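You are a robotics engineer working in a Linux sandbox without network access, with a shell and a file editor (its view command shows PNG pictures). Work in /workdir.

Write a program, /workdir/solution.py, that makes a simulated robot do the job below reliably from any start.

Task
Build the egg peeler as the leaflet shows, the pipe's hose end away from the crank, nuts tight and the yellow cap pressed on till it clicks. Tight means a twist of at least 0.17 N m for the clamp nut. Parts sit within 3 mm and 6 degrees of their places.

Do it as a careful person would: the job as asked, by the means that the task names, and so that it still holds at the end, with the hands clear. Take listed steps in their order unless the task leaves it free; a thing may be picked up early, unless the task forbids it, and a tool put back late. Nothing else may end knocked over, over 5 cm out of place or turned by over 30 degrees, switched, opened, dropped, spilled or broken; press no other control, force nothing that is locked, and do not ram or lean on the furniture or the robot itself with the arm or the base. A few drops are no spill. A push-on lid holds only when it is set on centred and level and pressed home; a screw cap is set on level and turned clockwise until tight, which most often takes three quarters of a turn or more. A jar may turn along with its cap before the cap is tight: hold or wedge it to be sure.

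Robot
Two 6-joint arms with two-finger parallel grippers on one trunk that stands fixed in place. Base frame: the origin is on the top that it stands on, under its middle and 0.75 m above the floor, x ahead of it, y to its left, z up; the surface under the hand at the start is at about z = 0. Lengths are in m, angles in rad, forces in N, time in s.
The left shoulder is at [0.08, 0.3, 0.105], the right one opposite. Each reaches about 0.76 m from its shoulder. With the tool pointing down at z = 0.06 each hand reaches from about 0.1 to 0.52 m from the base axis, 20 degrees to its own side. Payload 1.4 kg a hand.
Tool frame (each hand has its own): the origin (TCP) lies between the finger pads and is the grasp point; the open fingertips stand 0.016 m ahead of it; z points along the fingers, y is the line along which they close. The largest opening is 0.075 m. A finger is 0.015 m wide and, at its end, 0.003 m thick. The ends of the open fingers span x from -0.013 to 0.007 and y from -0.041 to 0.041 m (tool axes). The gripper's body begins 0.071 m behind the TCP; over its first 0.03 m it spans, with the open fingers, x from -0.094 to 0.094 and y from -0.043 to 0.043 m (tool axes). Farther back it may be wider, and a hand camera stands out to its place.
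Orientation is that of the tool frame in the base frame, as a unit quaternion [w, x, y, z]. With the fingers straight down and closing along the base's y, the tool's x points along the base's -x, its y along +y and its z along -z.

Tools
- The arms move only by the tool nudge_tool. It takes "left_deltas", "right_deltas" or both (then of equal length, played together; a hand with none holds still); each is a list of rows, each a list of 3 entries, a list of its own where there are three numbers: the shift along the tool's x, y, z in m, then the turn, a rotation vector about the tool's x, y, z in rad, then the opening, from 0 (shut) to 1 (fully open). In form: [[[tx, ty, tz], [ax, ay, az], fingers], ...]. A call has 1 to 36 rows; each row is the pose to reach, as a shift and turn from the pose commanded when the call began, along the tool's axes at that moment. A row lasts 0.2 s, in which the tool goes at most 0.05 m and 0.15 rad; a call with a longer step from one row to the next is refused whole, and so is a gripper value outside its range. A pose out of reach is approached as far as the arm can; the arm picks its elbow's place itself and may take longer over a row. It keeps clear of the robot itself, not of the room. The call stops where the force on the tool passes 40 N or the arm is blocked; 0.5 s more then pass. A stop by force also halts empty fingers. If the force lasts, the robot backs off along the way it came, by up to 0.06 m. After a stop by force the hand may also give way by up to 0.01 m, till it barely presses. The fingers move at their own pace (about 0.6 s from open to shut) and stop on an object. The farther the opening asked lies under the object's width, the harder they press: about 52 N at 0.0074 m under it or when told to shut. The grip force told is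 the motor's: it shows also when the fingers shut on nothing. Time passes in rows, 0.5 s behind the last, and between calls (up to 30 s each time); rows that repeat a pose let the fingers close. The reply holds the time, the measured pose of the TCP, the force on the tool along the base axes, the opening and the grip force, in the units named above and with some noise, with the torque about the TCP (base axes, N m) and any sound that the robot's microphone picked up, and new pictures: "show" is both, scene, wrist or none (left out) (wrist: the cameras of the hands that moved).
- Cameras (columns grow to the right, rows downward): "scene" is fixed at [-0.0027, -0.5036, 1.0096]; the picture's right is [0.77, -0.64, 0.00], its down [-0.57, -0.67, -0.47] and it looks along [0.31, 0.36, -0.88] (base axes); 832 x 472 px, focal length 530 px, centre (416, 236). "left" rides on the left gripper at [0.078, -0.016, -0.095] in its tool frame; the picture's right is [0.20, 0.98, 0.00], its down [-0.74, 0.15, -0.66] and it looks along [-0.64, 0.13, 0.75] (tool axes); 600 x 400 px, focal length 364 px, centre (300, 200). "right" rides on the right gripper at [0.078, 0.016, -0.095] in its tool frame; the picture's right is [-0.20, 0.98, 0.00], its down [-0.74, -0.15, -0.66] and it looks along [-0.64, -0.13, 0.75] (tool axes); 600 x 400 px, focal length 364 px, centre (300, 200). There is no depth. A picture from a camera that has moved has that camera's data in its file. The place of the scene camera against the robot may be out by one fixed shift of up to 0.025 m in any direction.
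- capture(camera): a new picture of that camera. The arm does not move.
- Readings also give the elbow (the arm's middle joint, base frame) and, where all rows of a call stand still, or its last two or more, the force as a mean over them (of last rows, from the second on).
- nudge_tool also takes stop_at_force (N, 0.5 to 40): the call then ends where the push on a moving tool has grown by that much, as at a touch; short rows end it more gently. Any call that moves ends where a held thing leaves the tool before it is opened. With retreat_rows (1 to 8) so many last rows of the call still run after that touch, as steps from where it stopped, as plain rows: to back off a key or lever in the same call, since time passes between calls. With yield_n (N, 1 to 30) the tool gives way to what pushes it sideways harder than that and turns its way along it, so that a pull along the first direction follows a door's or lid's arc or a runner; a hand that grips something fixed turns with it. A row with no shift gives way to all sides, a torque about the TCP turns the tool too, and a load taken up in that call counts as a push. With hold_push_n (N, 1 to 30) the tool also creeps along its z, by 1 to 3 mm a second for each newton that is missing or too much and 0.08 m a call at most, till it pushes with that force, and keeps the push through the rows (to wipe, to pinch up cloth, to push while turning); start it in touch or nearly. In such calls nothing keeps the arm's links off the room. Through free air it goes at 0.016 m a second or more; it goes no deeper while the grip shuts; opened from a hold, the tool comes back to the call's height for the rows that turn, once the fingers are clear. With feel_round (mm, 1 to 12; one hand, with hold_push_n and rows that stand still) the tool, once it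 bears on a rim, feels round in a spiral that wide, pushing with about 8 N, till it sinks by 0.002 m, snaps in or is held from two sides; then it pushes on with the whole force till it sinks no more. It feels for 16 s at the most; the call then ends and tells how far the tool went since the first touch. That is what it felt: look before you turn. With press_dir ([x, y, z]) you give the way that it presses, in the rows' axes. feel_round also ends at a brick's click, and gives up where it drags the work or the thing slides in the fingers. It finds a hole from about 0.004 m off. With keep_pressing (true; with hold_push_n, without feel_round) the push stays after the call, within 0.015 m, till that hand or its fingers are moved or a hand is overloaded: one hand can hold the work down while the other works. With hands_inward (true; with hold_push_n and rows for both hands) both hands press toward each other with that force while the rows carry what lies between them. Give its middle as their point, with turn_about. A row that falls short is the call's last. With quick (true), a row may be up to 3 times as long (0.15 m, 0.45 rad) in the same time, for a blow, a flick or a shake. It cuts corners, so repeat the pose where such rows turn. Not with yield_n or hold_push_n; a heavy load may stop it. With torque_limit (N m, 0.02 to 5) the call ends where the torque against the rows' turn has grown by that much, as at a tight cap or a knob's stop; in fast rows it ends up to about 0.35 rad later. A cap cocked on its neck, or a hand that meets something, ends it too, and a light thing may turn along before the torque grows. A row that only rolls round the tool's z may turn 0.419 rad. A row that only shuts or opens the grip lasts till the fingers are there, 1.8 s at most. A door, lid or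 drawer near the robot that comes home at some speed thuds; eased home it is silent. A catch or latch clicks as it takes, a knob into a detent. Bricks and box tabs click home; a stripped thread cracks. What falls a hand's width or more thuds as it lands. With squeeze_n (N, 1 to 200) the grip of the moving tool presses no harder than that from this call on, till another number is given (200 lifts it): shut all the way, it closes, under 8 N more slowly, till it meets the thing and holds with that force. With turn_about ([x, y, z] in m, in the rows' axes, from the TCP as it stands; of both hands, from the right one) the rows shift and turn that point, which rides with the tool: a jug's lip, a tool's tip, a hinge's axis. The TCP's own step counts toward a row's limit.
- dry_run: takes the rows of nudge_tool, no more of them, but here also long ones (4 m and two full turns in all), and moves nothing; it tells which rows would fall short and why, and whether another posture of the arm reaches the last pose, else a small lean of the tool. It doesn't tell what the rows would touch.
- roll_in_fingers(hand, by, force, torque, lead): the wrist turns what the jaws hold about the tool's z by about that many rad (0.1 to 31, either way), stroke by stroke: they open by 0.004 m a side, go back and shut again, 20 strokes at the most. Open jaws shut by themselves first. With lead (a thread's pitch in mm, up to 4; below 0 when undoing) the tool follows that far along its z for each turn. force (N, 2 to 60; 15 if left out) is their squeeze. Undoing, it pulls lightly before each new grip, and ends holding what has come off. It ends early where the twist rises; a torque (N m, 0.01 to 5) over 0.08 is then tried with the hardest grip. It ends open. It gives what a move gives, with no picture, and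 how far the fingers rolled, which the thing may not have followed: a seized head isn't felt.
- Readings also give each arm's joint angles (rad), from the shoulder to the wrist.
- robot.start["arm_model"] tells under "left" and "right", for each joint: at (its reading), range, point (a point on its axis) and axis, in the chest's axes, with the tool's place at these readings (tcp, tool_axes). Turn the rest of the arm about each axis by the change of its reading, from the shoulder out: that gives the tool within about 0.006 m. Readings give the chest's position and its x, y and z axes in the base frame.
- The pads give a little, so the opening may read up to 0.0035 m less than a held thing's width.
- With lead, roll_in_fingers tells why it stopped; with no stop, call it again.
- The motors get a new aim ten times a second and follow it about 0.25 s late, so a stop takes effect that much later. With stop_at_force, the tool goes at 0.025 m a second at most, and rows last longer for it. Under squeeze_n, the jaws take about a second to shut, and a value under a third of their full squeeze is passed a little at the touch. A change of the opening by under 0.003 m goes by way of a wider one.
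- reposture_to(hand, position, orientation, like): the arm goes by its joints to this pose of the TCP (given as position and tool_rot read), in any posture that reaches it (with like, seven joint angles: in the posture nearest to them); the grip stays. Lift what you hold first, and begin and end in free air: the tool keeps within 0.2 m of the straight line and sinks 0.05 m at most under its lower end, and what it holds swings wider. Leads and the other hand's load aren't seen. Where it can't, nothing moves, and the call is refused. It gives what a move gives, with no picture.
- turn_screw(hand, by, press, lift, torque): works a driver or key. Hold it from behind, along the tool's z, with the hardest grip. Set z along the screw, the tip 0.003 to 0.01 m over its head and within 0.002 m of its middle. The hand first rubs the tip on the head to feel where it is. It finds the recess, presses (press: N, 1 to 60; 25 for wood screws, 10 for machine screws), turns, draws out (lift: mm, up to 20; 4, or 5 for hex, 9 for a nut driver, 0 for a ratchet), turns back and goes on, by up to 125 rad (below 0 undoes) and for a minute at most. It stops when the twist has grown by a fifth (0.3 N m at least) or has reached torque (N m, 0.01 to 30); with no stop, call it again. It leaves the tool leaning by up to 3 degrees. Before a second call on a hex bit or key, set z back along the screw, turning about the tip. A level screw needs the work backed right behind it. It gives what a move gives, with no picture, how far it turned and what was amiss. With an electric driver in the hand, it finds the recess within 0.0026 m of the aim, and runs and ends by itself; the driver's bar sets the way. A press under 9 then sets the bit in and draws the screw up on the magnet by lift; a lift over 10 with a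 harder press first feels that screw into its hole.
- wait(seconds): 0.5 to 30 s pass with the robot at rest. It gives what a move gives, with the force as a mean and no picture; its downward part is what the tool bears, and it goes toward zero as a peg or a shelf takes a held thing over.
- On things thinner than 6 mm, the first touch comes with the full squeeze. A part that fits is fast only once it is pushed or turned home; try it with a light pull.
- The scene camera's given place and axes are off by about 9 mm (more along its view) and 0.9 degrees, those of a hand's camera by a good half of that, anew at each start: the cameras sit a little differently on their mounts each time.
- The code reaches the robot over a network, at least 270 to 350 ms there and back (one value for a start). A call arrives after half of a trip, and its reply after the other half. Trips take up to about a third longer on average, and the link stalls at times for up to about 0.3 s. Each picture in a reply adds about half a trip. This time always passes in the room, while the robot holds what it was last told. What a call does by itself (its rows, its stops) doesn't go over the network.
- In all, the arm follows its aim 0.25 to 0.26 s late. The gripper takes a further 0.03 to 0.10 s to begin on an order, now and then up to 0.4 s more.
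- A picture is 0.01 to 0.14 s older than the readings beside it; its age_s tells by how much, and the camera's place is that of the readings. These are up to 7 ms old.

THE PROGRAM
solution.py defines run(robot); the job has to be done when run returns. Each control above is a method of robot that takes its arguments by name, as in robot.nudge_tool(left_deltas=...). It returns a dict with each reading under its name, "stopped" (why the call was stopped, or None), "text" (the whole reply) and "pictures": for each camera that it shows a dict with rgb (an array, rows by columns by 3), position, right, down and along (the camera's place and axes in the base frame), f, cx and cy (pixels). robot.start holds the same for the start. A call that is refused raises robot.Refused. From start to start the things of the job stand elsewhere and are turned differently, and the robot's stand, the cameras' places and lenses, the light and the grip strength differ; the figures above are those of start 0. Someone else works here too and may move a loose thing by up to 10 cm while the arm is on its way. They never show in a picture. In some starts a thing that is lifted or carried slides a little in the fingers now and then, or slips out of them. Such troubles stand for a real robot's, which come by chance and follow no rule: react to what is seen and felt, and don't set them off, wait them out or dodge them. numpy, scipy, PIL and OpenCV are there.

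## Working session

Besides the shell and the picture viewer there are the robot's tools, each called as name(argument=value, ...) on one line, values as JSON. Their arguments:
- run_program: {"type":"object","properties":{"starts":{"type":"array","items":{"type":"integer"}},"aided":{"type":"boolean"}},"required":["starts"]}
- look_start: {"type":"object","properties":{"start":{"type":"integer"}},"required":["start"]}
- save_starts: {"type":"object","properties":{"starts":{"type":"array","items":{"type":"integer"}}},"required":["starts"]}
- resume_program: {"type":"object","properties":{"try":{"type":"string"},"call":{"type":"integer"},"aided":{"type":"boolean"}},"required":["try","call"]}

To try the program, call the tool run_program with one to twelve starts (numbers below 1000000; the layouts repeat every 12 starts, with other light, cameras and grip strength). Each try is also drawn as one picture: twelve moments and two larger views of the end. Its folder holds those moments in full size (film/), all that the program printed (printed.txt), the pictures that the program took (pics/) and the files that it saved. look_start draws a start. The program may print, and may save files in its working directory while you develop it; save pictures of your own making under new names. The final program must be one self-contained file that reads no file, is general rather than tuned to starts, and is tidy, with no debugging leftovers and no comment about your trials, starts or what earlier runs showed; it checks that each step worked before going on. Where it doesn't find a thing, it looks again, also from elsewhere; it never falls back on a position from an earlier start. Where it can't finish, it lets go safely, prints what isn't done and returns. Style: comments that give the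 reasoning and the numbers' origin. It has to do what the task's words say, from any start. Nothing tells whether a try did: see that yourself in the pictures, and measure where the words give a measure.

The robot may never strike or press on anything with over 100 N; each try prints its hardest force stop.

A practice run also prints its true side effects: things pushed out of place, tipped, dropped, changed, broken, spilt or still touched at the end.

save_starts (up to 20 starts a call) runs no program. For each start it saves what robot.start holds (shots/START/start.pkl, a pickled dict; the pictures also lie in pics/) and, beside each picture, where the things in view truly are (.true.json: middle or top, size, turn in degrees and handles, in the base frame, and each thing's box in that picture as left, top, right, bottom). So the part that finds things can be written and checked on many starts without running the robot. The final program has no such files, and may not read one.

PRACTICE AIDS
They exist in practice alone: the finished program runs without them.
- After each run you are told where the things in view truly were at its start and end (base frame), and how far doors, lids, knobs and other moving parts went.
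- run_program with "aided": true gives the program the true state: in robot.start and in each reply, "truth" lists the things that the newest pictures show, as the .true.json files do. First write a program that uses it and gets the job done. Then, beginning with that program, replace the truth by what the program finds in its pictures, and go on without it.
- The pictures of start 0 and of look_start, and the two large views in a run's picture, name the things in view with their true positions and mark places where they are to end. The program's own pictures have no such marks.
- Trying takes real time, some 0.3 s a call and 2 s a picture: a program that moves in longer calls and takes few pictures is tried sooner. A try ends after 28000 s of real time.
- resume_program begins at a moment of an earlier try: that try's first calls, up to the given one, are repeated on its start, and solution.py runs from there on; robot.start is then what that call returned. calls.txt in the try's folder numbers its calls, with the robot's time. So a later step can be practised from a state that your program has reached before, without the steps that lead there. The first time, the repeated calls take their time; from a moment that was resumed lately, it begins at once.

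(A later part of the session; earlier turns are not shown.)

```bash
cd /workdir && cat src/j_hands.py
```

```text
# ---------------------------------------------------------------- the leaflet

class Step:
    """A kind of part goes on a seat (mm, in the frame). It first meets what guides it `entry` mm
    higher, is lowered as far as `release`, and lies at `rest` when the fingers have left it."""

    def __init__(self, kind, place, entry, release=0, rest=0):
        self.kind, self.seat = kind, shift(*np.array(place) * MM)
        self.entry, self.release, self.rest = entry * MM, release * MM, rest * MM


MIDDLE = sum(PIERS) / 2
STAGES = [[Step(PAN, (MIDDLE, 0, 30), 66)],
          [Step(BLOCK, (x, 0, 63), 50) for x in PIERS],
          [Step(DRIVE, (MIDDLE, -ROLLER_Y, 62.5), 18)],
          [Step(IDLER, (MIDDLE, ROLLER_Y, 62.5), 18, 11)],  # no finger fits between the rollers
          [Step(CLAMP, (x, 0, 96), 24) for x in PIERS],
          [Step(NUT, (x, y * STUD_Y, 93), 14, 6, 6) for x in PIERS for y in BOTH],  # it rests on the thread
          [Step(GUARD, (MIDDLE, y * GUARD_Y, 81.3), 22) for y in BOTH],
          [Step(SPACER, (*SPINDLE_XY, 61), 58)],
          [Step(WHEEL, (*SPINDLE_XY, 84), 32)],
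          [Step(CAP, (*SPINDLE_XY, 104), 10, 2.5)],  # it meets its catch there
          [Step(PIPE, (MIDDLE, 0, 132), 14)]]


# ---------------------------------------------------------------- taking parts and putting them down

# The fingers come square to a part with what its pinch has to spare; at a cost, with half of it.
# Where they can't get square to it they come at a slant, and tip it into line as they close.
Approach = namedtuple("Approach", "slant spare cost")
APPROACHES = [Approach(shift(z=8 * MM) @ turn(EX, angle * DEG) @ shift(z=-8 * MM), spare, cost) for angle, spare, cost
              in ((0, 1, 0), (0, 0.5, 2), (-14, 1.7, 2.5), (14, 1.7, 2.5), (-26, 2.2, 4), (26, 2.2, 4))]

# One carry of a part: `grasp` is the tool's pose in the part's frame, and `stop` the place on
# the table where it is to be put down for another grasp, or None if it goes to its seat.
Carry = namedtuple("Carry", "cost arm grasp approach width spare stop")


def leaning_poses(kind, T):
    """Poses in which a part leans by 24 degrees on its lower edge, and falls back to T when let
    go (the spacer, the tallest, tips over at 40). So a part that lies on its side can be stood
    up without tilting the hand by 45 degrees, at which its body would meet the table."""
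    found = []
    for angle in np.arange(0, 360, 45) * DEG:
        U = nudged(T, np.r_[0, 0, 0, 24 * DEG * np.cos(angle), 24 * DEG * np.sin(angle), 0])
        found.append(shift(z=apply(T, kind.shape.corners)[:, 2].min() - apply(U, kind.shape.corners)[:, 2].min()) @ U)
    return found


class Hands(Lookout):

    def __init__(self, robot):
        super().__init__(robot)
        self.regrasps = 0  # since a part was last fitted; each makes the next dearer

    def taking_costs(self, kind, T, reliefs, approach=APPROACHES[0]):
        """[arm, grasp, symmetry], for a part that lies at T."""
        grasps = GRASPS[kind]
        tools, gaps = grasps.tools @ approach.slant, grasps.width + approach.spare * grasps.spare
        return approach.cost + np.array([grasp_costs(arm, T, tools, gaps, relief, 0.012)
                                         for arm, relief in zip(self.arms, reliefs)])

    def seating_costs(self, arm, step, tools, widths, relief, lenient=False):
        goal, rise = self.scene.frame.pose @ shift(z=step.release) @ step.seat, step.entry - step.release + 5 * MM
        return 1.5 * grasp_costs(arm, goal, tools, widths + 4 * MM, relief, rise, lenient)

    def stops(self, kind, relief, rest):
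        """Poses, well spread, in which a part can rest free on the table or on a tray: most of them
        within easy reach of both arms, and some of each alone. The table is only known to reach
        as far to the sides as the arms' feet and the trays."""
        sides = [-0.35, 0.35] + [tray.place[1] + 0.15 * side for tray in self.scene.of(TRAY) for side in BOTH]
        poses = headings_of(kind, rest, 0.2 * kind.radius)
        reach = np.array([np.linalg.norm(CELLS - BASE[hand], axis=1) for hand in HANDS])
        cramped = np.maximum(0.22 - reach.min(0), 0) + np.maximum(0.19 - np.linalg.norm(CELLS, axis=1), 0)
        wishes = [np.abs(reach.max(0) - 0.37)] * max(3, 14 // len(poses)) + list(np.abs(reach - 0.3) + 0.1 * reach[::-1])
        found = []
        for T in poses:
            X = CELLS[:, None] + apply(T, thinned(kind.shape.edges, 120)[:, :3])
            ground = relief.under(X).min(1)
            free = (relief.under(X, 14).max(1) < ground + 0.5 * MM) & (ground < 9 * MM)
            free &= (X[..., 1].min(1) > min(sides)) & (X[..., 1].max(1) < max(sides)) & (X[..., 0].min(1) > 0.02)
            for wish in wishes:
                if free.any():
                    k = np.where(free, wish + 2 * cramped, np.inf).argmin()
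                    found.append(shift(*CELLS[k, :2], ground[k]) @ T)
                    free &= np.linalg.norm(CELLS - CELLS[k], axis=1) > 0.07
        return found

    def detours(self, thing):
        """Stops for a thing, and for each the number of the one in whose pose it comes to rest."""
        kind, relief = thing.kind, self.relief(None, [thing])
        stops = self.stops(kind, relief, kind.rests[0])
        ends = list(range(len(stops)))
        if thing.pose[2, 2] < 0.5:
            for end in ends[:3]:
                leaning = leaning_poses(kind, stops[end])
                stops, ends = stops + leaning, ends + [end] * len(leaning)
            stops += self.stops(kind, relief, kind.rest_like(thing.pose))[::2]
            ends += range(len(ends), len(stops))
        return stops, ends

    def plan(self, thing, step, detours=True):
        """The first carry of the cheapest way to get a thing to its seat. Where no grasp suits
        both ends, that way leads over one or two stops on the table."""
        grasps, reliefs = GRASPS[thing.kind], [self.relief(arm, [thing]) for arm in self.arms]
        onward = np.array([self.seating_costs(arm, step, grasps.tools, grasps.width, relief).min(1)
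                           for arm, relief in zip(self.arms, reliefs)])
        take = self.taking_costs(thing.kind, thing.pose, reliefs)[None]
        if (take[0].min(2) + onward).min() > onward.min() + 3:
            take = np.array([self.taking_costs(thing.kind, thing.pose, reliefs, way) for way in APPROACHES])
        first = take.min((0, 3)) + grasps.cost
        stops, via, regrasp = [], np.zeros(onward.shape, int), 3.5 + 1.5 * self.regrasps
        if detours and (first + onward).min() > first.min() + regrasp + (grasps.cost + onward).min() + 1:
            stops, ends = self.detours(thing)
            there = np.array([self.taking_costs(thing.kind, T, reliefs).min(2) for T in stops])
            for _ in range(2 * bool(stops)):
                from_stop = regrasp + (there[ends] + grasps.cost + onward).min((1, 2))
                ways = np.concatenate([onward[None], there + from_stop[:, None, None]])
                via, onward = np.where(ways.argmin(0) > 0, ways.argmin(0), via), ways.min(0)
        a, k = np.unravel_index((first + onward).argmin(), first.shape)
        way, symmetry = np.unravel_index(take[:, a, k].argmin(), take[:, a, k].shape)
        return Carry(first[a, k] + onward[a, k], self.arms[a], grasps.tools[k, symmetry] @ APPROACHES[way].slant,
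                     APPROACHES[way], grasps.width[k], grasps.spare[k], [None, *stops][via[a, k]])

    def over(self, arm, T, height):
        """The posture that has the tool so much over T. Where the wrist can't keep it upright, or
        the hand would near its own arm, that height is made by leaning the whole arm back."""
        limit = max(crowding(arm.hand, arm.joints_for(T)) + MM, -4 * MM)
        for share in (1, 0.75, 0.5, 0.25, 0):
            q = arm.joints_for(shift(z=share * height) @ T)
            if arm.ease(q) > 0.03 and not crowding(arm.hand, q) > limit:
                break
        return q - [0, (1 - share) * height / np.linalg.norm((T[:3, 3] - BASE[arm.hand])[:2]), 0, 0, 0, 0]

    def rise(self, arm, height):
        path = through(np.array([arm.joints, self.over(arm, arm.tool, height / 2), self.over(arm, arm.tool, height)]), 4)
        return self.play({arm: paced(arm.hand, path, 0.3)})

    def descend(self, arm, T):
        self.settle(arm, arm.true_tool(self.over(arm, T, 0.02)), 1.8 * MM)
        self.glide(arm, T)
        self.settle(arm, T, 1.4 * MM)

    def sink(self, arm, T, stride):
        """Go straight down toward T by strides, till the hand is there or something holds it up;
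        tell which. The arm gives by about 2 mm a newton, so a stride also bounds the push."""
        height = arm.tool[2, 3] - T[2, 3]
        while height > 0:
            height = height - stride if height > 1.3 * stride else 0
            if not self.glide(arm, shift(z=height) @ T, 0.12, keep=0) or arm.tool[2, 3] - T[2, 3] > height + 4.5 * MM:
                return False
        return True

    def refit(self, view, thing, reach):
        """A picture tells little of how far away a thin part is, but it can't lie under the ground."""
        hiders = self.scene.hiders(view, thing.pose, thing.kind.radius, [thing] + self.scene.of(TRAY))
        matches = [rate(view, thing.kind, T, hiders, (6, 4, 2.5, 1.5, 0.8), leeway(6, 2, 4, 8))
                   for T in (thing.pose, slid(view, thing.shape, thing.pose, reach, hiders))]
        match = max(matches, key=lambda match: match.score)
        corners = apply(match.pose, thing.shape.corners)
        lowest = corners[corners[:, 2].argmin()]
        sunk = self.scene.ground(lowest[:2]) - lowest[2] - MM
        if 0 < sunk < 6 * MM:
            sight = match.pose[:3, 3] - view.eye
            raised = rate(view, thing.kind, shift(*sight * sunk / sight[2]) @ match.pose, hiders, (1.5, 0.8),
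                          leeway(6, 0.2, 0.3, 8))
            return raised if raised.score > 0.8 * match.score else match
        return match

    def inspect(self, thing, arm, reach):
        """Bring a thing's pose up to date from where the hand is, unless little of it is in sight."""
        match = self.refit(self.look(arm), thing, reach)
        note(" see", thing.kind.name, arm.hand, match.score, match.share, gap_between(match.pose, thing.pose) * U)
        if match.share > 0.12:
            if match.score < 0.33:
                raise Missing(thing)
            thing.pose = match.pose

    def approach(self, thing, step):
        """Hover over a thing, and settle on a carry that the robot can make."""
        arm = None
        for _ in range(14):
            carry = self.plan(thing, step)
            if not np.isfinite(carry.cost):
                break
            T = thing.pose @ carry.grasp
            if carry.arm is not arm:
                arm = carry.arm
                arm.opening = 1.0
                self.go(arm, self.over(arm, T, 0.075))
                self.inspect(thing, arm, 0.015)
                continue
            arm.opening = min((carry.width + carry.approach.spare * carry.spare) / FULL_GAP, 1)
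            if self.can_reach(arm, arm.joints_for(T)):
                return carry
            arm.setbacks.append(T)
        raise Awkward(thing)

    def pick(self, thing, step):
        carry = self.approach(thing, step)
        arm = carry.arm
        note("PICK", thing.kind.name, arm.hand, carry.cost, thing.place / MM, carry.grasp[:3, 3] / MM, (thing.pose @ carry.grasp)[:3, 2] * 10, carry.stop is not None and carry.stop[:3, 3] / MM)
        self.grip(arm, arm.opening * FULL_GAP)  # up here, the fingers sweep nothing along as they narrow
        self.go(arm, self.over(arm, thing.pose @ carry.grasp, 0.03))
        before = thing.pose
        self.inspect(thing, arm, 0.004)
        thing.pose = thing.kind.nearest(thing.pose, before)
        T = thing.pose @ carry.grasp
        self.descend(arm, T)
        self.grip(arm, 0)
        note(" gap", arm.gap / MM, carry.width / MM, "off", gap_between(arm.tool, T) * U)
        if not (arm.grips and -2 * MM < carry.width - arm.gap < 4 * MM):  # the pads give by up to 3.5 mm
            arm.setbacks.append(T)
            self.let_go(arm)
            raise Trouble(f"the fingers missed the {thing.kind.name}")
        arm.load, arm.width, arm.spare, arm.taken_at, thing.held = thing, arm.gap, carry.spare, arm.tool, True
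        slip = gap_between(inv(arm.tool) @ T, np.eye(4)) * [1, 0, 1, 0, 1, 0]  # the pads take out the rest
        arm.hold = nudged(np.eye(4), slip) @ carry.approach.slant @ inv(carry.grasp)
        self.lift_clear(arm)
        return carry

    def lift_clear(self, arm):
        """Go straight up till the hand and its load are off all pegs, studs and slots."""
        sunk = -clearance(self.relief(), arm.tool[None], arm.gap, 2, arm.load_points())[0]
        self.rise(arm, np.clip(sunk + 0.012, 0.028, 0.09))

    def let_go(self, arm):
        """Open, by no more than there is room for, and go up."""
        self.relax(arm)
        wide = arm.gap + max(1.3 * arm.spare, 6 * MM)
        roomy = clearance(self.relief(), arm.tool[None], wide, 1)[0] > 0
        if arm.load:
            arm.load.pose, arm.load.held, arm.load = arm.tool @ arm.hold, False, None
        self.grip(arm, wide if roomy else arm.gap + 6 * MM)
        self.rise(arm, 0.04)

    def fit_load(self, view):
        """Find the held part in the picture. The pads centre it and set it square to them, but
        it may have slid down between them, and pivoted about the line on which they close."""
        arm = view.arm
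        if not arm.grips:
            raise Trouble(f"the {arm.load.kind.name} has slipped out")
        axes = np.kron(np.eye(2), view.tool[:3, :3])
        pivot = 4 if arm.load.kind.radius > 0.03 else 1.5  # a small part has no lever to be turned by
        prior = axes @ np.diag(1 / np.r_[np.array([3, 0.4, 2]) * MM, np.array([1.5, pivot, 1.5]) * DEG] ** 2) @ axes.T
        hiders = self.scene.hiders(view, view.tool @ arm.hold, arm.load.kind.radius, self.scene.of(TRAY))
        down = -view.tool[2, :3] * [1, 0, 1]
        best = best_worth = None
        for drop, angle in itertools.product(np.arange(0, 31, 5) * MM, np.array([0, -9, 9, -19, 19, -30, 30]) * DEG):
            T = view.tool @ turn(EY, angle) @ shift(*drop * down) @ arm.hold
            match = fit(view, arm.load.shape, T, prior, (9, 6, 4, 2.5, 1.5, 0.8), hiders)
            worth = match.score * ramp(match.share, 0.05, 0.2) - 0.07 * bool(drop) - 0.12 * bool(angle)
            if best is None:
                best, best_worth = match, match.score
            elif worth > best_worth:
                best, best_worth = match, worth
            if best_worth > 0.5:
                break
        hold = arm.load.kind.nearest(inv(view.tool) @ best.pose, arm.hold)
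        note("  load", best.score, best.share, gap_between(hold, arm.hold) * U)
        if best.score > 0.3:
            arm.hold = hold

    def set_down(self, arm, stop):
        """Stand the load on the table: at that stop, or else where it suits the way it is held."""
        thing, relief = arm.load, self.relief(arm)
        self.regrasps += 1
        for height in (0.05, 0.014):
            T = self.cheapest(arm, [stop], relief)
            if T is None:
                T = self.cheapest(arm, self.detours(thing)[0], relief)
            if T is None:
                return self.put_back(arm)
            stop = T @ arm.hold
            self.go(arm, self.over(arm, T, height))
            self.fit_load(self.look(arm))
        T = thing.kind.nearest(stop, arm.tool @ arm.hold) @ inv(arm.hold)
        self.settle(arm, shift(z=8 * MM) @ T, 2.5 * MM)
        self.sink(arm, shift(z=-2.5 * MM) @ T, 6 * MM)
        note("SET", thing.kind.name, stop[:3, 3] / MM, gap_between(arm.tool, T) * U, self.stopped[:60])
        self.let_go(arm)
        thing.pose = self.scene.at_rest(thing.kind, stop)

    def put_back(self, arm):
        """Lower a load that sits askew in the fingers where it came from, till it touches."""
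        note("PUT BACK")
        self.go(arm, self.over(arm, arm.taken_at, 0.06))
        self.sink(arm, arm.taken_at, 7 * MM)
        self.let_go(arm)

    def cheapest(self, arm, places, relief):
        """The best tool pose that has the load at one of the places, if there is any."""
        tools = (GRASPS[arm.load.kind].symmetries @ inv(arm.hold))[None]
        options = [(cost, T @ tool) for T in places for cost, tool in
                   zip(grasp_costs(arm, T, tools, np.array([arm.width + 6 * MM]), relief, 0.015, True)[0], tools[0])]
        cost, T = min(options, key=lambda option: option[0], default=(np.inf, None))
        return T if np.isfinite(cost) else None
```

```bash
cd /workdir && cat src/k_fit.py src/l_job.py
```

```text
# ---------------------------------------------------------------- fitting parts to the frame

# How a guard goes into its slots, which are 5.6 mm wide and end 69.5 mm from the middle. Leaning by
# 12 degrees, its lowest edge may land anywhere in a slot or on the near lip, and can go 8 mm deep.
# Each move gives the two ends of that edge (mm from the middle between the slots' tops: toward the
# first end, the way it leans, up), a force (N), and the end that pushes with it.
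GUARD_LEAN = 12 * DEG
SLOTTING = [([(65.5, -1.2, 3), (-71.5, -1.2, 13)], (0, 0, 0), 0),
            ([(65.5, -1.2, -2), (-71.5, -1.2, 9)], (0, 0, -1.3), 0),
            ([(69.5, 2.3, -3), (-67.5, -1.2, 9)], (1.8, 2, -2), 0),
            ([(69.3, 1.3, -7.5), (-67.5, -1.2, 5)], (0.8, 0, -1.2), 0),
            ([(69.3, 1.3, -7.5), (-67.5, -1.2, -2)], (0.8, 0, -1), 1),
            ([(69.3, 1.3, -7.5), (-67.5, 2.3, -3)], (0.8, 2, -1.3), 1),
            ([(69.0, 1.3, -7.5), (-68.0, 1.3, -7.5)], (0.3, 0, -1.2), 1)]


class Fitter(Hands):

    def seat_pose(self, step, height):
        return self.scene.frame.pose @ shift(z=height) @ step.seat

    def seating(self, arm, step):
        """The best tool pose for putting the load, as it is held now, on its seat."""
        tools = (GRASPS[step.kind].symmetries @ inv(arm.hold))[None]
        cost = self.seating_costs(arm, step, tools, np.array([arm.width]), self.relief(arm), True)[0]
        tools = self.seat_pose(step, 0) @ tools[0]
        if not np.isfinite(cost.min()):
            arm.setbacks += [T for T in tools[::1 + len(tools) // 12] if T[2, 2] < -0.3]
            raise Trouble(f"the {step.kind.name} can't be fitted as it is held")
        return tools[np.argmin(cost + 0.5 * np.linalg.norm(tools[:, :3, :3] - arm.tool[:3, :3], axis=(1, 2)))]

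    def onto(self, arm, step, height):
        """The tool pose that has the load so much over its seat, turned no more than it must be."""
        return step.kind.nearest(self.seat_pose(step, height), arm.tool @ arm.hold) @ inv(arm.hold)

    def off_seat(self, step, T, height):
        """How far a part at T is from being so much over its seat: a shift and a turn."""
        return gap_between(T, step.kind.nearest(self.seat_pose(step, height), T))

    def clear_view(self, view):
        """That view if it shows enough of the frame past the load, else one from a little aside."""
        arm, whole, relief = view.arm, self.scene.assembly(), self.relief(view.arm)

        def worth(q):
            imagined = copy.copy(view)
            imagined.joints = q
            imagined.refresh()
            return min(imagined.edges_of(whole, self.scene.frame.pose, arm.held(imagined), 300)[1], 0.4)

        if worth(view.joints) > 0.22:
            return view
        options = [(0.0, view.joints)]
        for far, angle in itertools.product((0.05, 0.09, 0.14), np.arange(0, 360, 45) * DEG):
            q = self.over(arm, shift(far * np.cos(angle), far * np.sin(angle)) @ view.tool, 0.015)
            if arm.ease(q) > 0.03 and crowding(arm.hand, q) < -0.01 \
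                    and clearance(relief, arm.true_tool(q[None]), arm.gap, 6, arm.load_points()) > 0.012:
                options.append((worth(q) - 1.5 * far, q))
        self.go(arm, max(options, key=lambda option: option[0])[1])
        return self.look(arm)

    def bring(self, arm, step):
        """Carry the load to just over its seat; tell how well the frame's place is known there."""
        self.go(arm, self.over(arm, shift(z=step.entry) @ self.seating(arm, step), 0.035))
        view = self.look(arm)
        self.fit_load(view)
        known = self.place_frame(self.clear_view(view))
        self.go(arm, arm.joints_for(shift(z=step.entry + 5 * MM) @ self.seating(arm, step)))
        return known

    def line_up(self, arm, known, goal):
        """Hold the load where goal() says, by the latest pictures, within the parts' millimetre of play."""
        for _ in range(3):
            view = self.look(arm)
            self.fit_load(view)
            before, known = self.scene.frame.pose, self.fit_frame(view, known)
            self.settle(arm, goal(), 1.2 * MM)
            note("  off", gap_between(arm.tool, goal()) * U)
            if FRAME.apart(self.scene.frame.pose, before) < 1.2 * MM:
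                break

    def height(self, arm, step):
        return self.off_seat(step, arm.tool @ arm.hold, 0)[2]

    def along_guide(self, arm, step, height):
        """Like `onto`, but straight under a load that has entered: its guide knows best."""
        return shift(*self.off_seat(step, arm.tool @ arm.hold, 0)[:2]) @ self.onto(arm, step, height)

    def lower(self, arm, step, aside):
        """Lower the load, most gently over the first 12 mm, where it may catch. It is pushed with
        4 N where it sticks, and onto a seat that is to bear it."""
        first = max(min(self.height(arm, step), step.entry) - 12 * MM, step.release)
        entered = self.sink(arm, shift(*aside) @ self.onto(arm, step, first), 5 * MM)
        for _ in range(3):
            down = entered and self.sink(arm, self.along_guide(arm, step, step.release), 12 * MM)
            height = self.height(arm, step)
            if not down or step.release < step.rest + 5 * MM:
                self.push(arm, self.along_guide(arm, step, max(height - MM, step.release)), -4 * EZ)
            entered = self.height(arm, step) < height - 4 * MM
            if down or not entered:
                break
        note(" down", self.off_seat(step, arm.tool @ arm.hold, step.release) * U, arm.force, self.stopped[:60])

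    def is_down(self, arm, step):
        self.fit_load(self.look(arm))
        off = self.off_seat(step, arm.tool @ arm.hold, step.release)
        return np.linalg.norm(off[:2]) < 5 * MM and off[2] < 4 * MM and np.linalg.norm(off[3:]) < 4 * DEG

    def drop_in(self, arm, step, known, attempt):
        """Lower the load straight onto its seat. Where it catches, lift it off and try 2 mm aside:
        the arm is too soft to drag it there."""
        self.line_up(arm, known, lambda: self.onto(arm, step, step.entry + 3 * MM))
        aside = np.zeros(3)
        for angle in (0, 180, 90, 270, None):
            self.lower(arm, step, aside)
            if self.is_down(arm, step):
                return True
            off = self.off_seat(step, arm.tool @ arm.hold, 0)
            if angle is None or np.linalg.norm(off[3:]) > 6 * DEG or np.linalg.norm(off[:2]) > 7 * MM:
                return False
            aside = self.scene.frame.pose[:3, :3] @ rot(EZ * (angle + 45 * attempt) * DEG) @ EX * 2 * MM
            self.relax(arm)
            self.glide(arm, shift(*aside) @ self.onto(arm, step, off[2] + 6 * MM), keep=0)

    def aslant(self, arm, step, signs, ends):
        """The tool pose that has the guard leaning, with the ends of its lowest edge at places as
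        in SLOTTING, and those places. `signs` tell which end goes first and which way it leans."""
        first, second = np.array(ends) * [*signs, 1] * MM + (82 * MM - step.seat[2, 3]) * EZ
        R = swing(EX, unit(first - second) * signs[0]) @ rot(-EX * signs[1] * GUARD_LEAN)
        T = self.seat_pose(step, 0) @ pose(R, first) @ shift(*GUARD.shape.corners.min(0) * [*signs, -1])
        return GUARD.nearest(T, arm.tool @ arm.hold) @ inv(arm.hold), apply(self.seat_pose(step, 0), [first, second])

    def slot_in(self, arm, step, known, attempt):
        """A guard has under a millimetre of play and no chamfers, and its slots are out of sight. So
        it goes in aslant, one end after the other, and is pushed against their walls to find them."""
        bias = np.array([0, (0, -1.5, 1.5)[attempt], 0])
        choices = list(itertools.product(BOTH, BOTH))
        tools = np.array([[self.aslant(arm, step, signs, SLOTTING[0][0])[0] for signs in choices]])
        cost = grasp_costs(arm, np.eye(4), tools, np.array([arm.width]), self.relief(arm), 0, True)[0]
        nearer = np.sign(apply(inv(step.seat) @ inv(self.scene.frame.pose), arm.tool[:3, 3])[0])
        signs = choices[np.argmin(np.minimum(cost, 50) + [2 * (end != nearer) for end, _ in choices])]
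        note("  slot", signs, cost, nearer)
        self.glide(arm, shift(z=3 * MM) @ self.aslant(arm, step, signs, SLOTTING[0][0])[0])
        self.line_up(arm, known, lambda: self.aslant(arm, step, signs, SLOTTING[0][0] + bias)[0])
        for ends, force, end in SLOTTING[1:]:
            T, places = self.aslant(arm, step, signs, ends + bias)
            self.push(arm, T, self.scene.frame.pose[:3, :3] @ (np.array(force) * [*signs, 1]), places[end])
            reached = apply(arm.tool @ inv(T), places)
            note("   ends", (apply(inv(self.seat_pose(step, 0)), reached) / MM * [*signs, 1]).ravel(), arm.force)
            if np.linalg.norm((reached - places)[:, :2], axis=1).max() > 7.5 * MM:  # it has slid over a wall
                return False
        self.glide(arm, self.along_guide(arm, step, self.height(arm, step)), keep=0)
        self.lower(arm, step, np.zeros(3))
        return self.is_down(arm, step)

    def insert(self, arm, step):
        for attempt in range(3):
            if (self.slot_in if step.kind is GUARD else self.drop_in)(arm, step, self.bring(arm, step), attempt):
                return
            self.relax(arm)
            self.rise(arm, step.entry + 0.015 - self.height(arm, step))
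        arm.setbacks.append(self.onto(arm, step, 0))
        raise Trouble(f"the {step.kind.name} does not go onto its seat")

    def see_on_seat(self, view, thing, step, expected):
        """Find a part that has been let go at its seat, or has stuck on the way down to it."""
        hiders = self.scene.hiders(view, self.seat_pose(step, 0), thing.kind.radius, [thing] + self.scene.of(TRAY))
        best = None
        for height in [expected, *np.arange(0, step.entry + 5 * MM, 5 * MM)]:
            match = rate(view, thing.kind, self.seat_pose(step, height), hiders, (5, 3, 1.5, 0.8), leeway(1, 3, 2, 2))
            if best is None or match.score > best.score + 0.08:
                best = match
            if best.score > 0.6:
                break
        note(" seated", thing.kind.name, best.score, best.share, self.off_seat(step, best.pose, expected) * U)
        return best

    def check_seat(self, arm, thing, step):
        """Count a part as fitted if it is seen within the task's 3 mm and safely within its 6 degrees."""
        thing.pose = self.seat_pose(step, step.rest)
        for _ in range(2):
            view = self.look(arm)
            self.place_frame(view)
            match = self.see_on_seat(view, thing, step, step.rest)
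            off = self.off_seat(step, match.pose, step.rest)
            if match.score > 0.33 and np.linalg.norm(off[:3]) < 3 * MM and np.linalg.norm(off[3:]) < 5 * DEG:
                thing.seat, thing.pose = shift(z=step.rest) @ step.seat, self.seat_pose(step, step.rest)
                return
            self.rise(arm, 0.03)
        if match.score < 0.33:
            raise Missing(thing)
        thing.pose = match.pose
        raise Trouble(f"the {thing.kind.name} is not down on its seat")

    def plan_strokes(self, nut, step):
        """The arm, and the tool poses over the nut's seat, of the longest easy clockwise stroke.
        The hand stays 2.5 mm high, so that the pads cover the nut all along its 6 mm of thread."""
        leans = turns(1, np.pi + np.arange(-50, 51, 5) * DEG) @ shift(PAD_MIDDLE, 0, -11 * MM)
        tools = shift(z=2.5 * MM) @ turns(2, -np.arange(0, 2 * np.pi, STROKE_STEP)) @ leans[:, None]
        best = (0,)
        for arm in self.arms:
            cost = np.tile(grasp_costs(arm, self.seat_pose(step, 0), tools, np.full(len(tools), NUT_OPENING),
                                       self.relief(arm, [nut]), 0.004), 2)
            for n in range(4, 20):
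                worst = sliding_window_view(cost, n, axis=1).max(-1)
                k, first = np.unravel_index(worst.argmin(), worst.shape)
                worth = (n - 1) / (2.5 + worst[k, first])
                if worth > best[0]:
                    best = worth, arm, tools[k, np.arange(first, first + n) % tools.shape[1]]
        if len(best) == 1:
            raise Trouble("no hand can turn the nut")
        return best[1:]

    def stroke(self, arm, tools):
        """Turn the nut through these poses or till it resists, open and go back; tell how far
        it went, and whether its twist stopped it."""
        self.settle(arm, tools[0], 1.8 * MM)
        start, path = arm.tool, arm.joints_for(tools)
        path += joint_angles(arm.hand, arm.aim) - arm.joints
        rows = np.linspace(0, len(path) - 1, int(strides(tools).sum() / 0.93) + 2)
        ahead = [np.interp(rows, np.arange(len(path)), angles) for angles in path.T]
        arm.opening = 0.0
        self.play({arm: np.array([arm.aim, *tool_pose(arm.hand, np.transpose(ahead))[1:]])}, torque_limit=NUT_TWIST)
        turned, stopped = -gap_between(arm.tool, start)[5], self.stopped
        note("   stroke", turned / DEG, gap_between(arm.tool, start)[:3] / MM, arm.gap / MM, arm.torque[2], stopped[:70])
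        if not arm.grips or (stopped and "torque" not in stopped):
            raise Trouble("the fingers came off the nut")
        arm.opening = NUT_OPENING / FULL_GAP
        back = path[max(int(turned / STROKE_STEP - 0.5), 0)::-1]
        self.play({arm: np.array([arm.aim, *paced(arm.hand, np.r_[[joint_angles(arm.hand, arm.aim)], back], 2.4)])},
                  quick=True)
        return turned, bool(stopped)

    def tighten(self, nut, step):
        arm, tools = self.plan_strokes(nut, step)
        note("TURN", arm.hand, len(tools) * 7.5 - 7.5, (self.seat_pose(step, 0) @ tools[0])[:3, 2] * 10, tools[0][:3, 3] / MM)
        arm.opening = NUT_OPENING / FULL_GAP
        self.go(arm, self.over(arm, self.seat_pose(step, 0) @ tools[len(tools) // 2], 0.03))
        self.place_frame(self.look(arm))
        tools = self.seat_pose(step, 0) @ tools
        self.go(arm, self.over(arm, tools[0], 0.022))
        self.descend(arm, tools[0])
        total, held_fast = 0.0, 0
        while held_fast < 2:  # the second stroke in a row that the twist stops has to stop at once
            if total > 11 * 2 * np.pi or (QUICK and total > QUICK):
                if QUICK:
                    return self.rise(arm, 0.04)
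                raise Trouble("the nut turns without getting tight")
            turned, resisted = self.stroke(arm, tools)
            total += turned + 5 * DEG
            held_fast = resisted * (held_fast + 1 if turned < 15 * DEG else 1)
        self.rise(arm, 0.04)
        nut.seat = step.seat
        view = self.look(arm)
        self.place_frame(view)
        match = self.see_on_seat(view, nut, step, 0)
        note("TIGHT", total / 2 / np.pi)
        if match.score < 0.33 or self.off_seat(step, match.pose, 0)[2] > 2.5 * MM:
            raise Trouble("the nut resists before it is down")

    def press_home(self, arm, step):
        """Press the cap on while the fingers keep it level, 3 N harder each time; its catch takes about 11 N."""
        T = self.along_guide(arm, step, self.height(arm, step) - MM)
        for force in range(7, 29, 3):
            self.push(arm, T, -force * EZ)
            note("  press", force, arm.force, self.off_seat(step, arm.tool @ arm.hold, 0) * U, self.heard, self.stopped[:60])
            if "snap" in self.heard or "click" in self.heard:
                return
        arm.setbacks.append(T)
        raise Trouble("the cap has not clicked")


STROKE_STEP = 7.5 * DEG
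NUT_OPENING = 0.029  # 3 mm to spare on each side of a nut
NUT_TWIST = 0.32  # the task's 0.17 N m, and up to 0.1 N m that the wrist's friction adds to the reading
QUICK = 0


# ---------------------------------------------------------------- the job

class Job(Fitter):

    def __init__(self, robot):
        super().__init__(robot)
        self.placed = {}  # the part that is on each step's seat
        self.done = set()

    def choose(self, steps):
        """Of the parts and seats that are left of one stage, the pair to begin with."""
        kind = steps[0].kind
        if not self.scene.loose(kind):
            self.seek(kind, [])
        things = self.scene.loose(kind)
        if not things:
            raise Trouble(f"no {kind.name} is to be seen")
        if len(things) == len(steps) == 1:
            return things[0], steps[0]
        costs = np.minimum([[self.plan(thing, step, False).cost for step in steps] for thing in things], 15)
        i, j = min(zip(*linear_sum_assignment(costs)), key=lambda pair: costs[pair])
        return things[i], steps[j]

    def advance(self, steps):
        """Do one of these steps, or bring a part nearer to its seat."""
        step = next((step for step in steps if step in self.placed), None)
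        if step is None:
            thing, step = self.choose(steps)
            carry = self.pick(thing, step)
            if carry.stop is not None:
                return self.set_down(carry.arm, carry.stop)
            self.heard = ""
            self.insert(carry.arm, step)
            if step.kind is CAP:
                self.press_home(carry.arm, step)
            self.let_go(carry.arm)
            if step.kind is not CAP:  # its click has told that it is home
                self.check_seat(carry.arm, thing, step)
            self.placed[step], self.regrasps = thing, 0
        thing = self.placed[step]
        if step.kind is NUT:
            self.tighten(thing, step)
        thing.seat, thing.pose = step.seat, self.seat_pose(step, 0)
        self.done.add(step)

    def free_hands(self):
        """Take each hand off whatever it is at. A load that has slipped out is returned, with the
        way that it was carried."""
        lost = []
        for arm in self.arms:
            if arm.load and not arm.grips:
                lost.append((arm.load, np.linspace(arm.load.place, (arm.tool @ arm.hold)[:3, 3], 8)))
                arm.load = None
            if not arm.load and arm.opening == 0:
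                self.let_go(arm)
            elif clearance(self.relief(), arm.tool[None], arm.gap, 4, arm.load_points()) < 0.012:
                self.relax(arm)
                self.lift_clear(arm)
        return lost

    def recover(self, trouble):
        """Get back to empty hands and a true picture of the table."""
        lost = self.free_hands()
        thing = getattr(trouble, "thing", None)
        if thing is self.scene.frame:
            self.seek_frame()
        elif thing is not None and thing in self.scene.things:
            lost.append((thing, [thing.place]))
            if isinstance(trouble, Missing):
                self.scene.mirages.append(thing)
        for thing, _ in lost:
            self.scene.things.remove(thing)
        for arm in self.arms:
            if arm.load:
                self.fit_load(self.look(arm))
                self.set_down(arm, arm.load.pose)
        for thing, places in lost:
            self.seek(thing.kind, places)

    def build(self, steps):
        """Do one stage of the leaflet, taking up again whatever goes wrong."""
        trouble = None
        for _ in range(8 + 4 * len(steps)):
            try:
                if trouble:
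                    self.recover(trouble)
                    trouble = None
                self.advance([step for step in steps if step not in self.done])
            except Trouble as new:
                note("TROUBLE", new)
                trouble = new
            if self.done.issuperset(steps):
                return
        raise trouble or Trouble(f"the {steps[0].kind.name} can't be brought to its seat")

    def stand_clear(self):
        self.free_hands()
        for arm in self.arms:
            if arm.load:
                self.put_back(arm)
        self.park(self.arms)


def run(robot):
    job = Job(robot)
    try:
        job.survey()
        for steps in STAGES:
            job.build(steps)
    except Trouble as trouble:
        left = [step.kind.name for steps in STAGES for step in steps if step not in job.done]
        print(f"Gave up, as {trouble}. Not done: {', '.join(left)}.")
    try:
        job.stand_clear()
    except Trouble as trouble:
        print(f"The hands are not clear: {trouble}.")
```

```bash
cd /workdir && cat devtools.py && cat p.sh t66.py && ./p.sh 029_start7 395 540 | cut -c1-200
```

```text
from lib import *
OFF={'drive roller':14,'idle roller':3.5,'spray pipe':-15.7}
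def true_centre(th):
    k=th.kind; c={'bearing clamp':(0,0,12),'crank wheel':(0,0,10)}.get(k.name,(OFF.get(k.name,0),0,0)); return apply(th.pose,np.array(c)*MM)
def report(sc,TR):
    used=set(); out=[]
    for th in sc.things:
        if th.kind not in PARTS: out.append(f'{th.kind.name[:4]}{th.belief:.2f}@{th.place[0]*1000:.0f},{th.place[1]*1000:.0f},{heading(th.pose[:,0])/DEG:.0f}'); continue
        c=true_centre(th); C=[(np.linalg.norm(c-t['centre']),i) for i,t in enumerate(TR) if t['name']==th.kind.name]
        d,i=min(C) if C else (9,-1); nm=th.kind.name.split()[-1][:4]
        if d<0.02: used.add(i); out.append(f'{nm}{th.belief:.2f}'+(f'({d*1000:.0f})' if d>0.004 else ''))
        else: out.append(f'!!{nm}{th.belief:.2f}@{c[0]*1000:.0f},{c[1]*1000:.0f},{c[2]*1000:.0f}')
    print('  ',' '.join(out)); print('   MISSED',[(t['name'],t['centre']) for i,t in enumerate(TR) if i not in used and t['name'] in KINDS and 'frame' not in t['name']],'lack',[k.name for k in sc.missing(PARTS)])
class Spy:
    """wraps the robot: keeps replies"""
    def __init__(s,r): s._r=r; s.start=r.start; s.Refused=r.Refused; s.log=[r.start]; s.n=0
    def __getattr__(s,n):
        f=getattr(s._r,n)
        def g(**kw):
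            r=f(**kw); s.n+=n!='dry_run'; r['call']=(s.n,n,{k:v for k,v in kw.items() if 'deltas' not in k}); s.log.append(r); return r
        return g
import io
class _P(pickle.Pickler):
    def persistent_id(s,o):
        if isinstance(o,Kind): return ('k',o.name)
        if isinstance(o,Shape):
            for k in KINDS.values():
                if k.shape is o: return ('s',k.name)
            for h,x in FITTED_TRAYS.items():
                if x is o: return ('t',h)
        if isinstance(o,(Spy,Fake)): return ('r',0)
        if isinstance(o,(View,Overhead,Relief)): return ('n',0)
class _U(pickle.Unpickler):
    def persistent_load(s,p): return {'k':lambda:KINDS[p[1]],'s':lambda:KINDS[p[1]].shape,'t':lambda:FITTED_TRAYS[p[1]],'r':lambda:s.robot,'n':lambda:None}[p[0]]()
def save_job(J,f):
    with open(f,'wb') as o: _P(o).dump(J)
def open_job(f,robot):
    with open(f,'rb') as o: u=_U(o); u.robot=robot; J=u.load()
    for a in J.arms: a.__dict__.setdefault('setbacks',[]); a.__dict__.setdefault('width',0.)
    for p in J.viewpoints.values(): p.__dict__.setdefault('freshness',np.ones(len(p.postures)))
    return J
def views_of(L,J):
    V=[]
    for r in L[1:]:
        for arm in J.arms:
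            if arm.hand in r.get('pictures',{}): arm.read(r); V.append(View(r['pictures'][arm.hand],arm,arm.joints,arm.gap)); V[-1].n=r['call'][0]
    return V
import traceback
def short_trace(e):
    fr=traceback.extract_tb(e.__traceback__); print('EXC',repr(e)[:300],' < '.join(f'{f.name}:{f.lineno}' for f in fr[::-1][:5]),'|',fr[-1].line)
def resumed(robot,f,n):
    robot=Spy(robot); robot.n=n; J=open_job('/workdir/runs/'+f,robot); return robot,J
def mark(J,name=None):
    save_job(J,f'job{J.robot.n}.pkl'); print('MARK',J.robot.n,name or '')
def last_truth(robot,name):
    for r in robot.log[::-1]:
        T=[t for t in r.get('truth',[]) if name in t['name']]
        if T: return [(t['centre'],t['yaw'],t.get('tilt')) for t in T]
def dump(robot): pickle.dump(robot.log,open('log.pkl','wb'))
import lib, copy as _copy
class Spy2(Spy):
    """also snapshots the job at every picture, keeps pictures as JPEG, logs notes to a file"""
    job=None
    def __getattr__(s,n):
        f=getattr(s._r,n)
        def g(**kw):
            r=f(**kw); s.n+=n!='dry_run'; q=dict(r); q['call']=(s.n,n,{k:(v if 'deltas' not in k else (len(v),v[-1])) for k,v in kw.items()}); s.t=r.get('t',getattr(s,'t',0))
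            if r.get('pictures'):
                q['pictures']={h:dict(p,rgb=cv2.imencode('.jpg',p['rgb'],[cv2.IMWRITE_JPEG_QUALITY,96,cv2.IMWRITE_JPEG_SAMPLING_FACTOR,cv2.IMWRITE_JPEG_SAMPLING_FACTOR_444])[1]) for h,p in r['pictures'].items()}
                J=_copy.copy(s.job); J.viewpoints={}; J.pictures=None; J.sightings=[]; b=io.BytesIO(); _P(b).dump(J); q['job']=b.getvalue()
            if r.get('heard') or (r.get('stopped') and 'torque' not in r['stopped'] and 'amount asked' not in r['stopped']): lib.note('   !',r.get('heard') or '',(r.get('stopped') or '')[:150])
            q['aims']={a.hand:a.aim for a in s.job.arms}; q['rows']={k:v for k,v in kw.items() if 'deltas' in k}; s.write(q); s.last=r; return r
        return g
    def write(s,q):
        with open('log.pkl','ab') as f: pickle.dump(q,f)
ALLSTEPS=[st for steps in STAGES for st in steps]
_pid=_P.persistent_id; _pl=_U.persistent_load
_P.persistent_id=lambda s,o: ('st',ALLSTEPS.index(o)) if isinstance(o,Step) else _pid(s,o)
_U.persistent_load=lambda s,p: ALLSTEPS[p[1]] if p[0]=='st' else _pl(s,p)
def state(L,n,back=0):
    """job and views at the last picture call <= n"""
    r=[r for r in L[1:] if 'job' in r and r['call'][0]<=n][-1-back]; u=_U(io.BytesIO(r['job'])); u.robot=None; J=u.load(); V=[]
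    for arm in J.arms:
        arm.read(r)
        if arm.hand in r['pictures']: V.append(View(dict(r['pictures'][arm.hand],rgb=cv2.imdecode(r['pictures'][arm.hand]['rgb'],1)),arm,arm.joints,arm.gap))
    J.reply=r
    return J,V
def load_log(run):
    f=open(glob.glob(f'/workdir/runs/{run}/log.pkl')[0],'rb'); L=[]
    while True:
        try: L.append(pickle.load(f))
        except Exception: return L[0] if isinstance(L[0],list) else L
def drive(robot,quick=0,stages=None,final=True,then=None):
    spy=Spy2(robot); out=open('notes.txt','w',buffering=1); brief=[]; lib.QUICK=quick
    def note_(*a):
        s=' '.join((f'{x:.2f}' if isinstance(x,(float,np.floating)) else '['+' '.join(f'{y:.1f}' for y in x)+']' if isinstance(x,np.ndarray) else str(x)) for x in a)
        out.write(f'{spy.n} {spy.__dict__.get("t",0):.0f} {s}\n')
        if a[0]=='TROUBLE': brief.append(f'{spy.n}:{str(a[1])[:70]}')
    lib.note=note_; t0=time.time()
    J=spy.job=Job(spy); spy.write({k:v for k,v in robot.start.items() if k!='pictures'})
    try:
        J.survey(); note_('SURVEYED',[(t.kind.name.split()[-1],int(t.place[0]*1000),int(t.place[1]*1000),round(t.belief,2)) for t in J.scene.things],'lack',[k.name for k in J.scene.missing(PARTS)])
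        for i,steps in enumerate(STAGES):
        if then: then(J)
    except Exception as e:
        short_trace(e); out.write(traceback.format_exc())
    try:
        J.stand_clear()
        if final:
            for k in range(2): J.look_at(around(apply(J.scene.frame.pose,FRAME.shape.body),0.02),J.arms)
            J.park(J.arms)
    except Exception as e: short_trace(e)
    print('done',len(J.done),'calls',spy.n,'t',spy.t,'real',int(time.time()-t0),'|',' | '.join(brief)[:600])
#!/bin/bash
awk -v a=$2 -v b=$3 '$1>=a && $1<=b' /workdir/runs/$1/notes.txt | cut -c1-${4:-150}; echo
from devtools import *
import re
rows=[]
for run in sorted(os.path.basename(d) for a in sys.argv[1:] for d in glob.glob(f'runs/{a}*')):
    L=load_log(run); notes=open(f'runs/{run}/notes.txt').read().split('\n'); ev=[]; seen=True
    fr=[t for r in L[1:] for t in r.get('truth',[]) if 'frame' in t['name']]
    for l in notes:
        m=re.match(r'(\d+) \d+ +(.*)',l)
        if not m: continue
        n,s=int(m[1]),m[2]; vec=lambda:np.array([float(x) for x in re.findall(r'\[(.*?)\]',s)[0].split()])
        if s.startswith(('seated','SET','TROUBLE')): ev=[]
        if s.startswith('PICK'): seen=False
        if s.startswith('see '):
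            J,V=state(L,n); k=[k for k in PARTS if k.name in s][0]; c=J.scene.loose(k)
            if c: th=min(c,key=lambda t:np.linalg.norm(t.place-V[0].tool[:3,3])); ev.append(('s',th.pose[:3,0],vec()[:3]))
        if s.startswith('gap'): J,V=state(L,n); Tg=V[0].tool
        if s.startswith('load') and float(s.split()[1])>0.3: ev.append(('l',None,vec()[:3]))
        if s.startswith('frame'): ev.append(('f',None,vec()[:3]))
        if s.startswith(('off','down')) and not seen:
            seen=True
            J,V=state(L,n+(9 if s.startswith('off') else 1)); arm=V[0].arm
            if not arm.load or arm.load.kind.radius<0.065: continue
            T=V[0].tool@arm.hold; th=copy.copy(arm.load); th.pose=T; c=true_centre(th)
            tr=[t for t in J.reply.get('truth',[]) if t['name']==th.kind.name]; f=[t for t in J.reply.get('truth',[]) if 'frame' in t['name']] or fr[-1:]
            if not tr: continue
            t=min(tr,key=lambda t:np.linalg.norm(c-t['centre'])); f=f[0]
            Ft=shift(*f['centre'][:2]); Fb=J.scene.frame.pose
            e=T[:3,0]@((np.array(t['centre'])-Ft[:3,3])-(c-Fb[:3,3]))*1000
            s_=[round(float(a@b),1) for k,a,b in ev if k=='s']; l_=sum(arm.hold[:3,0]@b for k,a,b in ev if k=='l'); f_=sum(T[:3,0]@b for k,a,b in ev if k=='f')
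            if th.kind is CLAMP: continue
            print(run[-10:],n,f'{th.kind.name.split()[-1]:7} err {e:5.1f} see {s_} load {l_:.1f} frame {f_:.1f} dir {arm.hold[0,0]:.1f}| err w/o load {e+l_:5.1f} w/o all {e+l_+sum(s_):5.1f} w/o 2nd {e+l_+sum(s_[1:]):5.1f} | w/o all, frame {e+l_+sum(s_)-f_:5.1f}')
            rows.append((e,e+l_,e+l_+sum(s_),e+l_+sum(s_[1:]),e+l_+sum(s_)-f_,e+sum(s_)))
R=np.array(rows); print(np.median(np.abs(R),0),np.percentile(np.abs(R),85,axis=0))
395 929   frame 0.62 0.39 [0.7 1.7 0.2 0.5 -0.2 -0.1]
399 940    stroke 104.22 [2.3 1.0 -0.4] 21.50 0.02 
401 948    stroke 104.37 [4.0 0.6 -0.5] 21.80 0.00 
403 953 STAGE 5 done rss 596
406 961  see side guard left 0.85 0.60 [0.1 1.4 -2.6 0.2 0.6 -0.3]
406 961 PICK side guard left 4.47 [435.0 -169.6 28.1] [33.6 1.9 15.7] [2.5 -4.8 -8.4] False
409 966  see side guard left 0.67 0.59 [1.3 -1.2 -0.1 -0.0 0.4 0.4]
415 975  gap 3.30 3.80 off [-1.8 0.1 0.1 -0.2 0.3 -0.6]
418 984   load 0.89 0.41 [-0.3 0.2 -0.7 -0.0 -1.1 0.2]
418 984   frame 0.55 0.37 [0.1 0.6 0.9 -0.2 -0.2 0.5]
419 987   slot (1, -1) [0.5 0.5 0.6 0.6] 1.00
421 991   load 0.89 0.40 [-0.1 0.0 0.1 0.1 -0.2 0.0]
421 991   frame 0.51 0.40 [0.0 -0.3 0.0 -0.1 -0.1 -0.0]
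422 992   off [-0.3 0.2 0.2 0.3 0.0 0.1]
423 994    ends [68.3 -0.3 -1.5 -68.7 -0.5 8.6] [-0.6 0.6 1.4]
424 996    ends [71.0 3.3 -1.9 -66.1 0.2 9.8] [3.1 -2.6 3.6]
425 998    ends [70.9 1.0 -2.1 -65.8 -2.8 10.9] [-0.6 0.4 4.6]
426 1000    ends [71.1 0.9 -2.1 -65.6 -2.0 4.5] [-0.9 0.5 4.8]
427 1003    ends [70.5 2.7 -2.4 -66.2 6.7 2.1] [-0.1 -0.8 5.5]
428 1005    ends [70.8 0.2 -1.9 -66.2 0.6 -1.7] [0.3 1.3 4.5]
431 1011  down [-2.3 -0.0 18.9 -0.2 0.1 -0.2] [0.8 -0.1 5.4] 
432 1012   load 0.88 0.37 [-0.7 -0.0 0.1 0.0 -0.1 0.1]
437 1020   load 0.89 0.40 [1.0 0.1 -0.4 -0.1 0.5 -0.2]
437 1020   frame 0.55 0.39 [-0.4 -0.5 0.3 -0.1 0.0 0.1]
438 1022   slot (1, 1) [0.5 0.5 0.6 0.6] 1.00
440 1026   load 0.89 0.38 [-0.2 0.1 -0.3 -0.2 -0.3 0.0]
440 1026   frame 0.53 0.44 [0.3 -0.5 -0.3 0.1 -0.0 -0.0]
441 1028   off [-0.3 0.1 0.3 0.1 0.0 -0.1]
442 1029    ends [67.6 -2.5 -0.5 -69.4 -2.2 9.8] [1.6 0.3 3.9]
443 1031    ends [73.7 5.5 -0.9 -63.5 3.1 8.4] [1.1 1.2 3.2]
444 1033    ends [72.5 3.1 -1.0 -64.4 1.3 10.6] [-0.9 -1.9 5.3]
445 1035    ends [72.4 2.7 -1.2 -64.4 2.1 4.5] [-0.4 0.4 4.8]
446 1037    ends [73.4 4.9 -1.4 -63.3 10.2 1.9] [0.1 0.6 5.3]
451 1045   load 0.90 0.39 [0.3 -0.1 0.3 0.1 0.3 -0.1]
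451 1045   frame 0.56 0.38 [-0.3 0.5 0.3 -0.2 -0.0 0.1]
452 1047   slot (1, 1) [0.5 0.5 0.6 0.6] 1.00
454 1051   load 0.87 0.38 [-0.3 0.1 -0.3 -0.2 -0.5 0.1]
454 1051   frame 0.54 0.44 [0.1 -0.7 -0.2 0.1 -0.1 -0.1]
456 1054   off [-0.6 0.1 -0.3 -0.1 0.0 -0.0]
457 1056    ends [67.9 0.1 -0.6 -69.2 0.2 9.3] [0.0 -0.6 2.4]
458 1058    ends [73.9 12.2 -4.6 -63.4 9.2 4.8] [0.0 0.3 0.2]
460 1061 TROUBLE the side guard does not go onto its seat
463 1066   load 0.88 0.38 [0.1 0.0 -0.1 0.0 0.1 -0.1]
466 1073   load 0.89 0.38 [0.1 0.0 -0.1 -0.1 0.1 0.0]
468 1076   load 0.90 0.38 [-0.0 0.0 0.1 -0.0 -0.0 0.0]
471 1080 SET side guard [280.0 0.0 20.8] [0.2 -0.1 0.2 -0.1 0.1 0.2] 
477 1091  see side guard left 0.93 0.56 [-1.7 0.7 0.3 0.7 1.1 0.2]
477 1091 PICK side guard left 0.59 [278.3 0.7 21.1] [-11.3 0.0 13.6] [1.5 0.1 -9.9] False
481 1097  see side guard left 0.96 0.44 [-0.9 -0.5 -0.0 0.1 -0.0 -0.1]
485 1103  gap 3.20 3.80 off [0.2 -0.3 0.0 -0.1 0.2 0.1]
488 1111   load 0.95 0.32 [0.3 -0.0 0.8 -0.1 -1.9 0.2]
488 1111   frame 0.48 0.33 [-0.0 0.8 -0.1 -0.1 0.0 0.1]
489 1113   slot (-1, -1) [0.3 1.3 0.4 0.4] -1.00
491 1117   load 0.93 0.32 [-0.0 0.0 -0.0 0.1 -0.2 -0.1]
491 1117   frame 0.48 0.29 [0.2 -0.3 -0.1 -0.0 0.1 -0.0]
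493 1120   off [0.0 0.5 -0.1 -0.0 -0.1 -0.1]
494 1122    ends [63.8 0.8 -3.3 -73.1 0.7 8.9] [0.0 0.1 -0.5]
495 1124    ends [68.9 3.2 -5.5 -68.2 0.8 6.3] [-1.9 -2.3 0.1]
496 1126    ends [68.1 1.2 -5.9 -68.7 -0.9 6.8] [-0.3 -0.8 1.3]
497 1128    ends [68.5 0.9 -5.9 -68.3 -1.1 -0.1] [0.3 0.3 2.2]
498 1130    ends [68.7 2.4 -7.0 -68.1 4.2 -2.7] [-1.8 -2.1 0.3]
499 1132    ends [68.3 0.1 -6.8 -68.7 1.1 -6.0] [-0.2 0.7 1.4]
505 1142  down [-1.0 -1.0 0.2 -0.1 0.1 -0.1] [-0.2 -0.4 3.2] 
506 1144   load 0.96 0.32 [-0.0 0.1 0.0 -0.0 -0.3 0.2]
510 1150   frame 0.50 0.32 [-0.3 -0.3 0.0 0.1 0.1 -0.3]
510 1150  seated side guard 0.95 0.51 [-0.0 -0.2 0.4 0.2 -0.2 0.0]
515 1164  see side guard right 0.30 0.72 [2.9 5.0 -6.3 -1.3 4.1 4.6]
515 1164 TROUBLE the side guard is not where it was
525 1206  see side guard right 0.92 0.75 [-2.0 3.1 -0.3 -1.4 3.7 0.4]
525 1206 PICK side guard right 3.91 [490.7 -163.8 30.2] [0.6 -0.0 -1.8] [-0.8 1.3 -9.9] [280.0 0.0 20.8]
529 1214  see side guard right 0.75 0.42 [1.1 0.1 -0.8 0.8 -3.6 0.2]
535 1223  gap 2.90 3.80 off [0.4 0.0 0.4 0.0 -0.2 -0.2]
538 1232   load 0.95 0.35 [0.3 -0.4 -1.2 0.3 -0.6 -0.5]
540 1235   load 0.95 0.36 [-0.1 -0.1 0.2 -0.0 -0.0 0.0]
```

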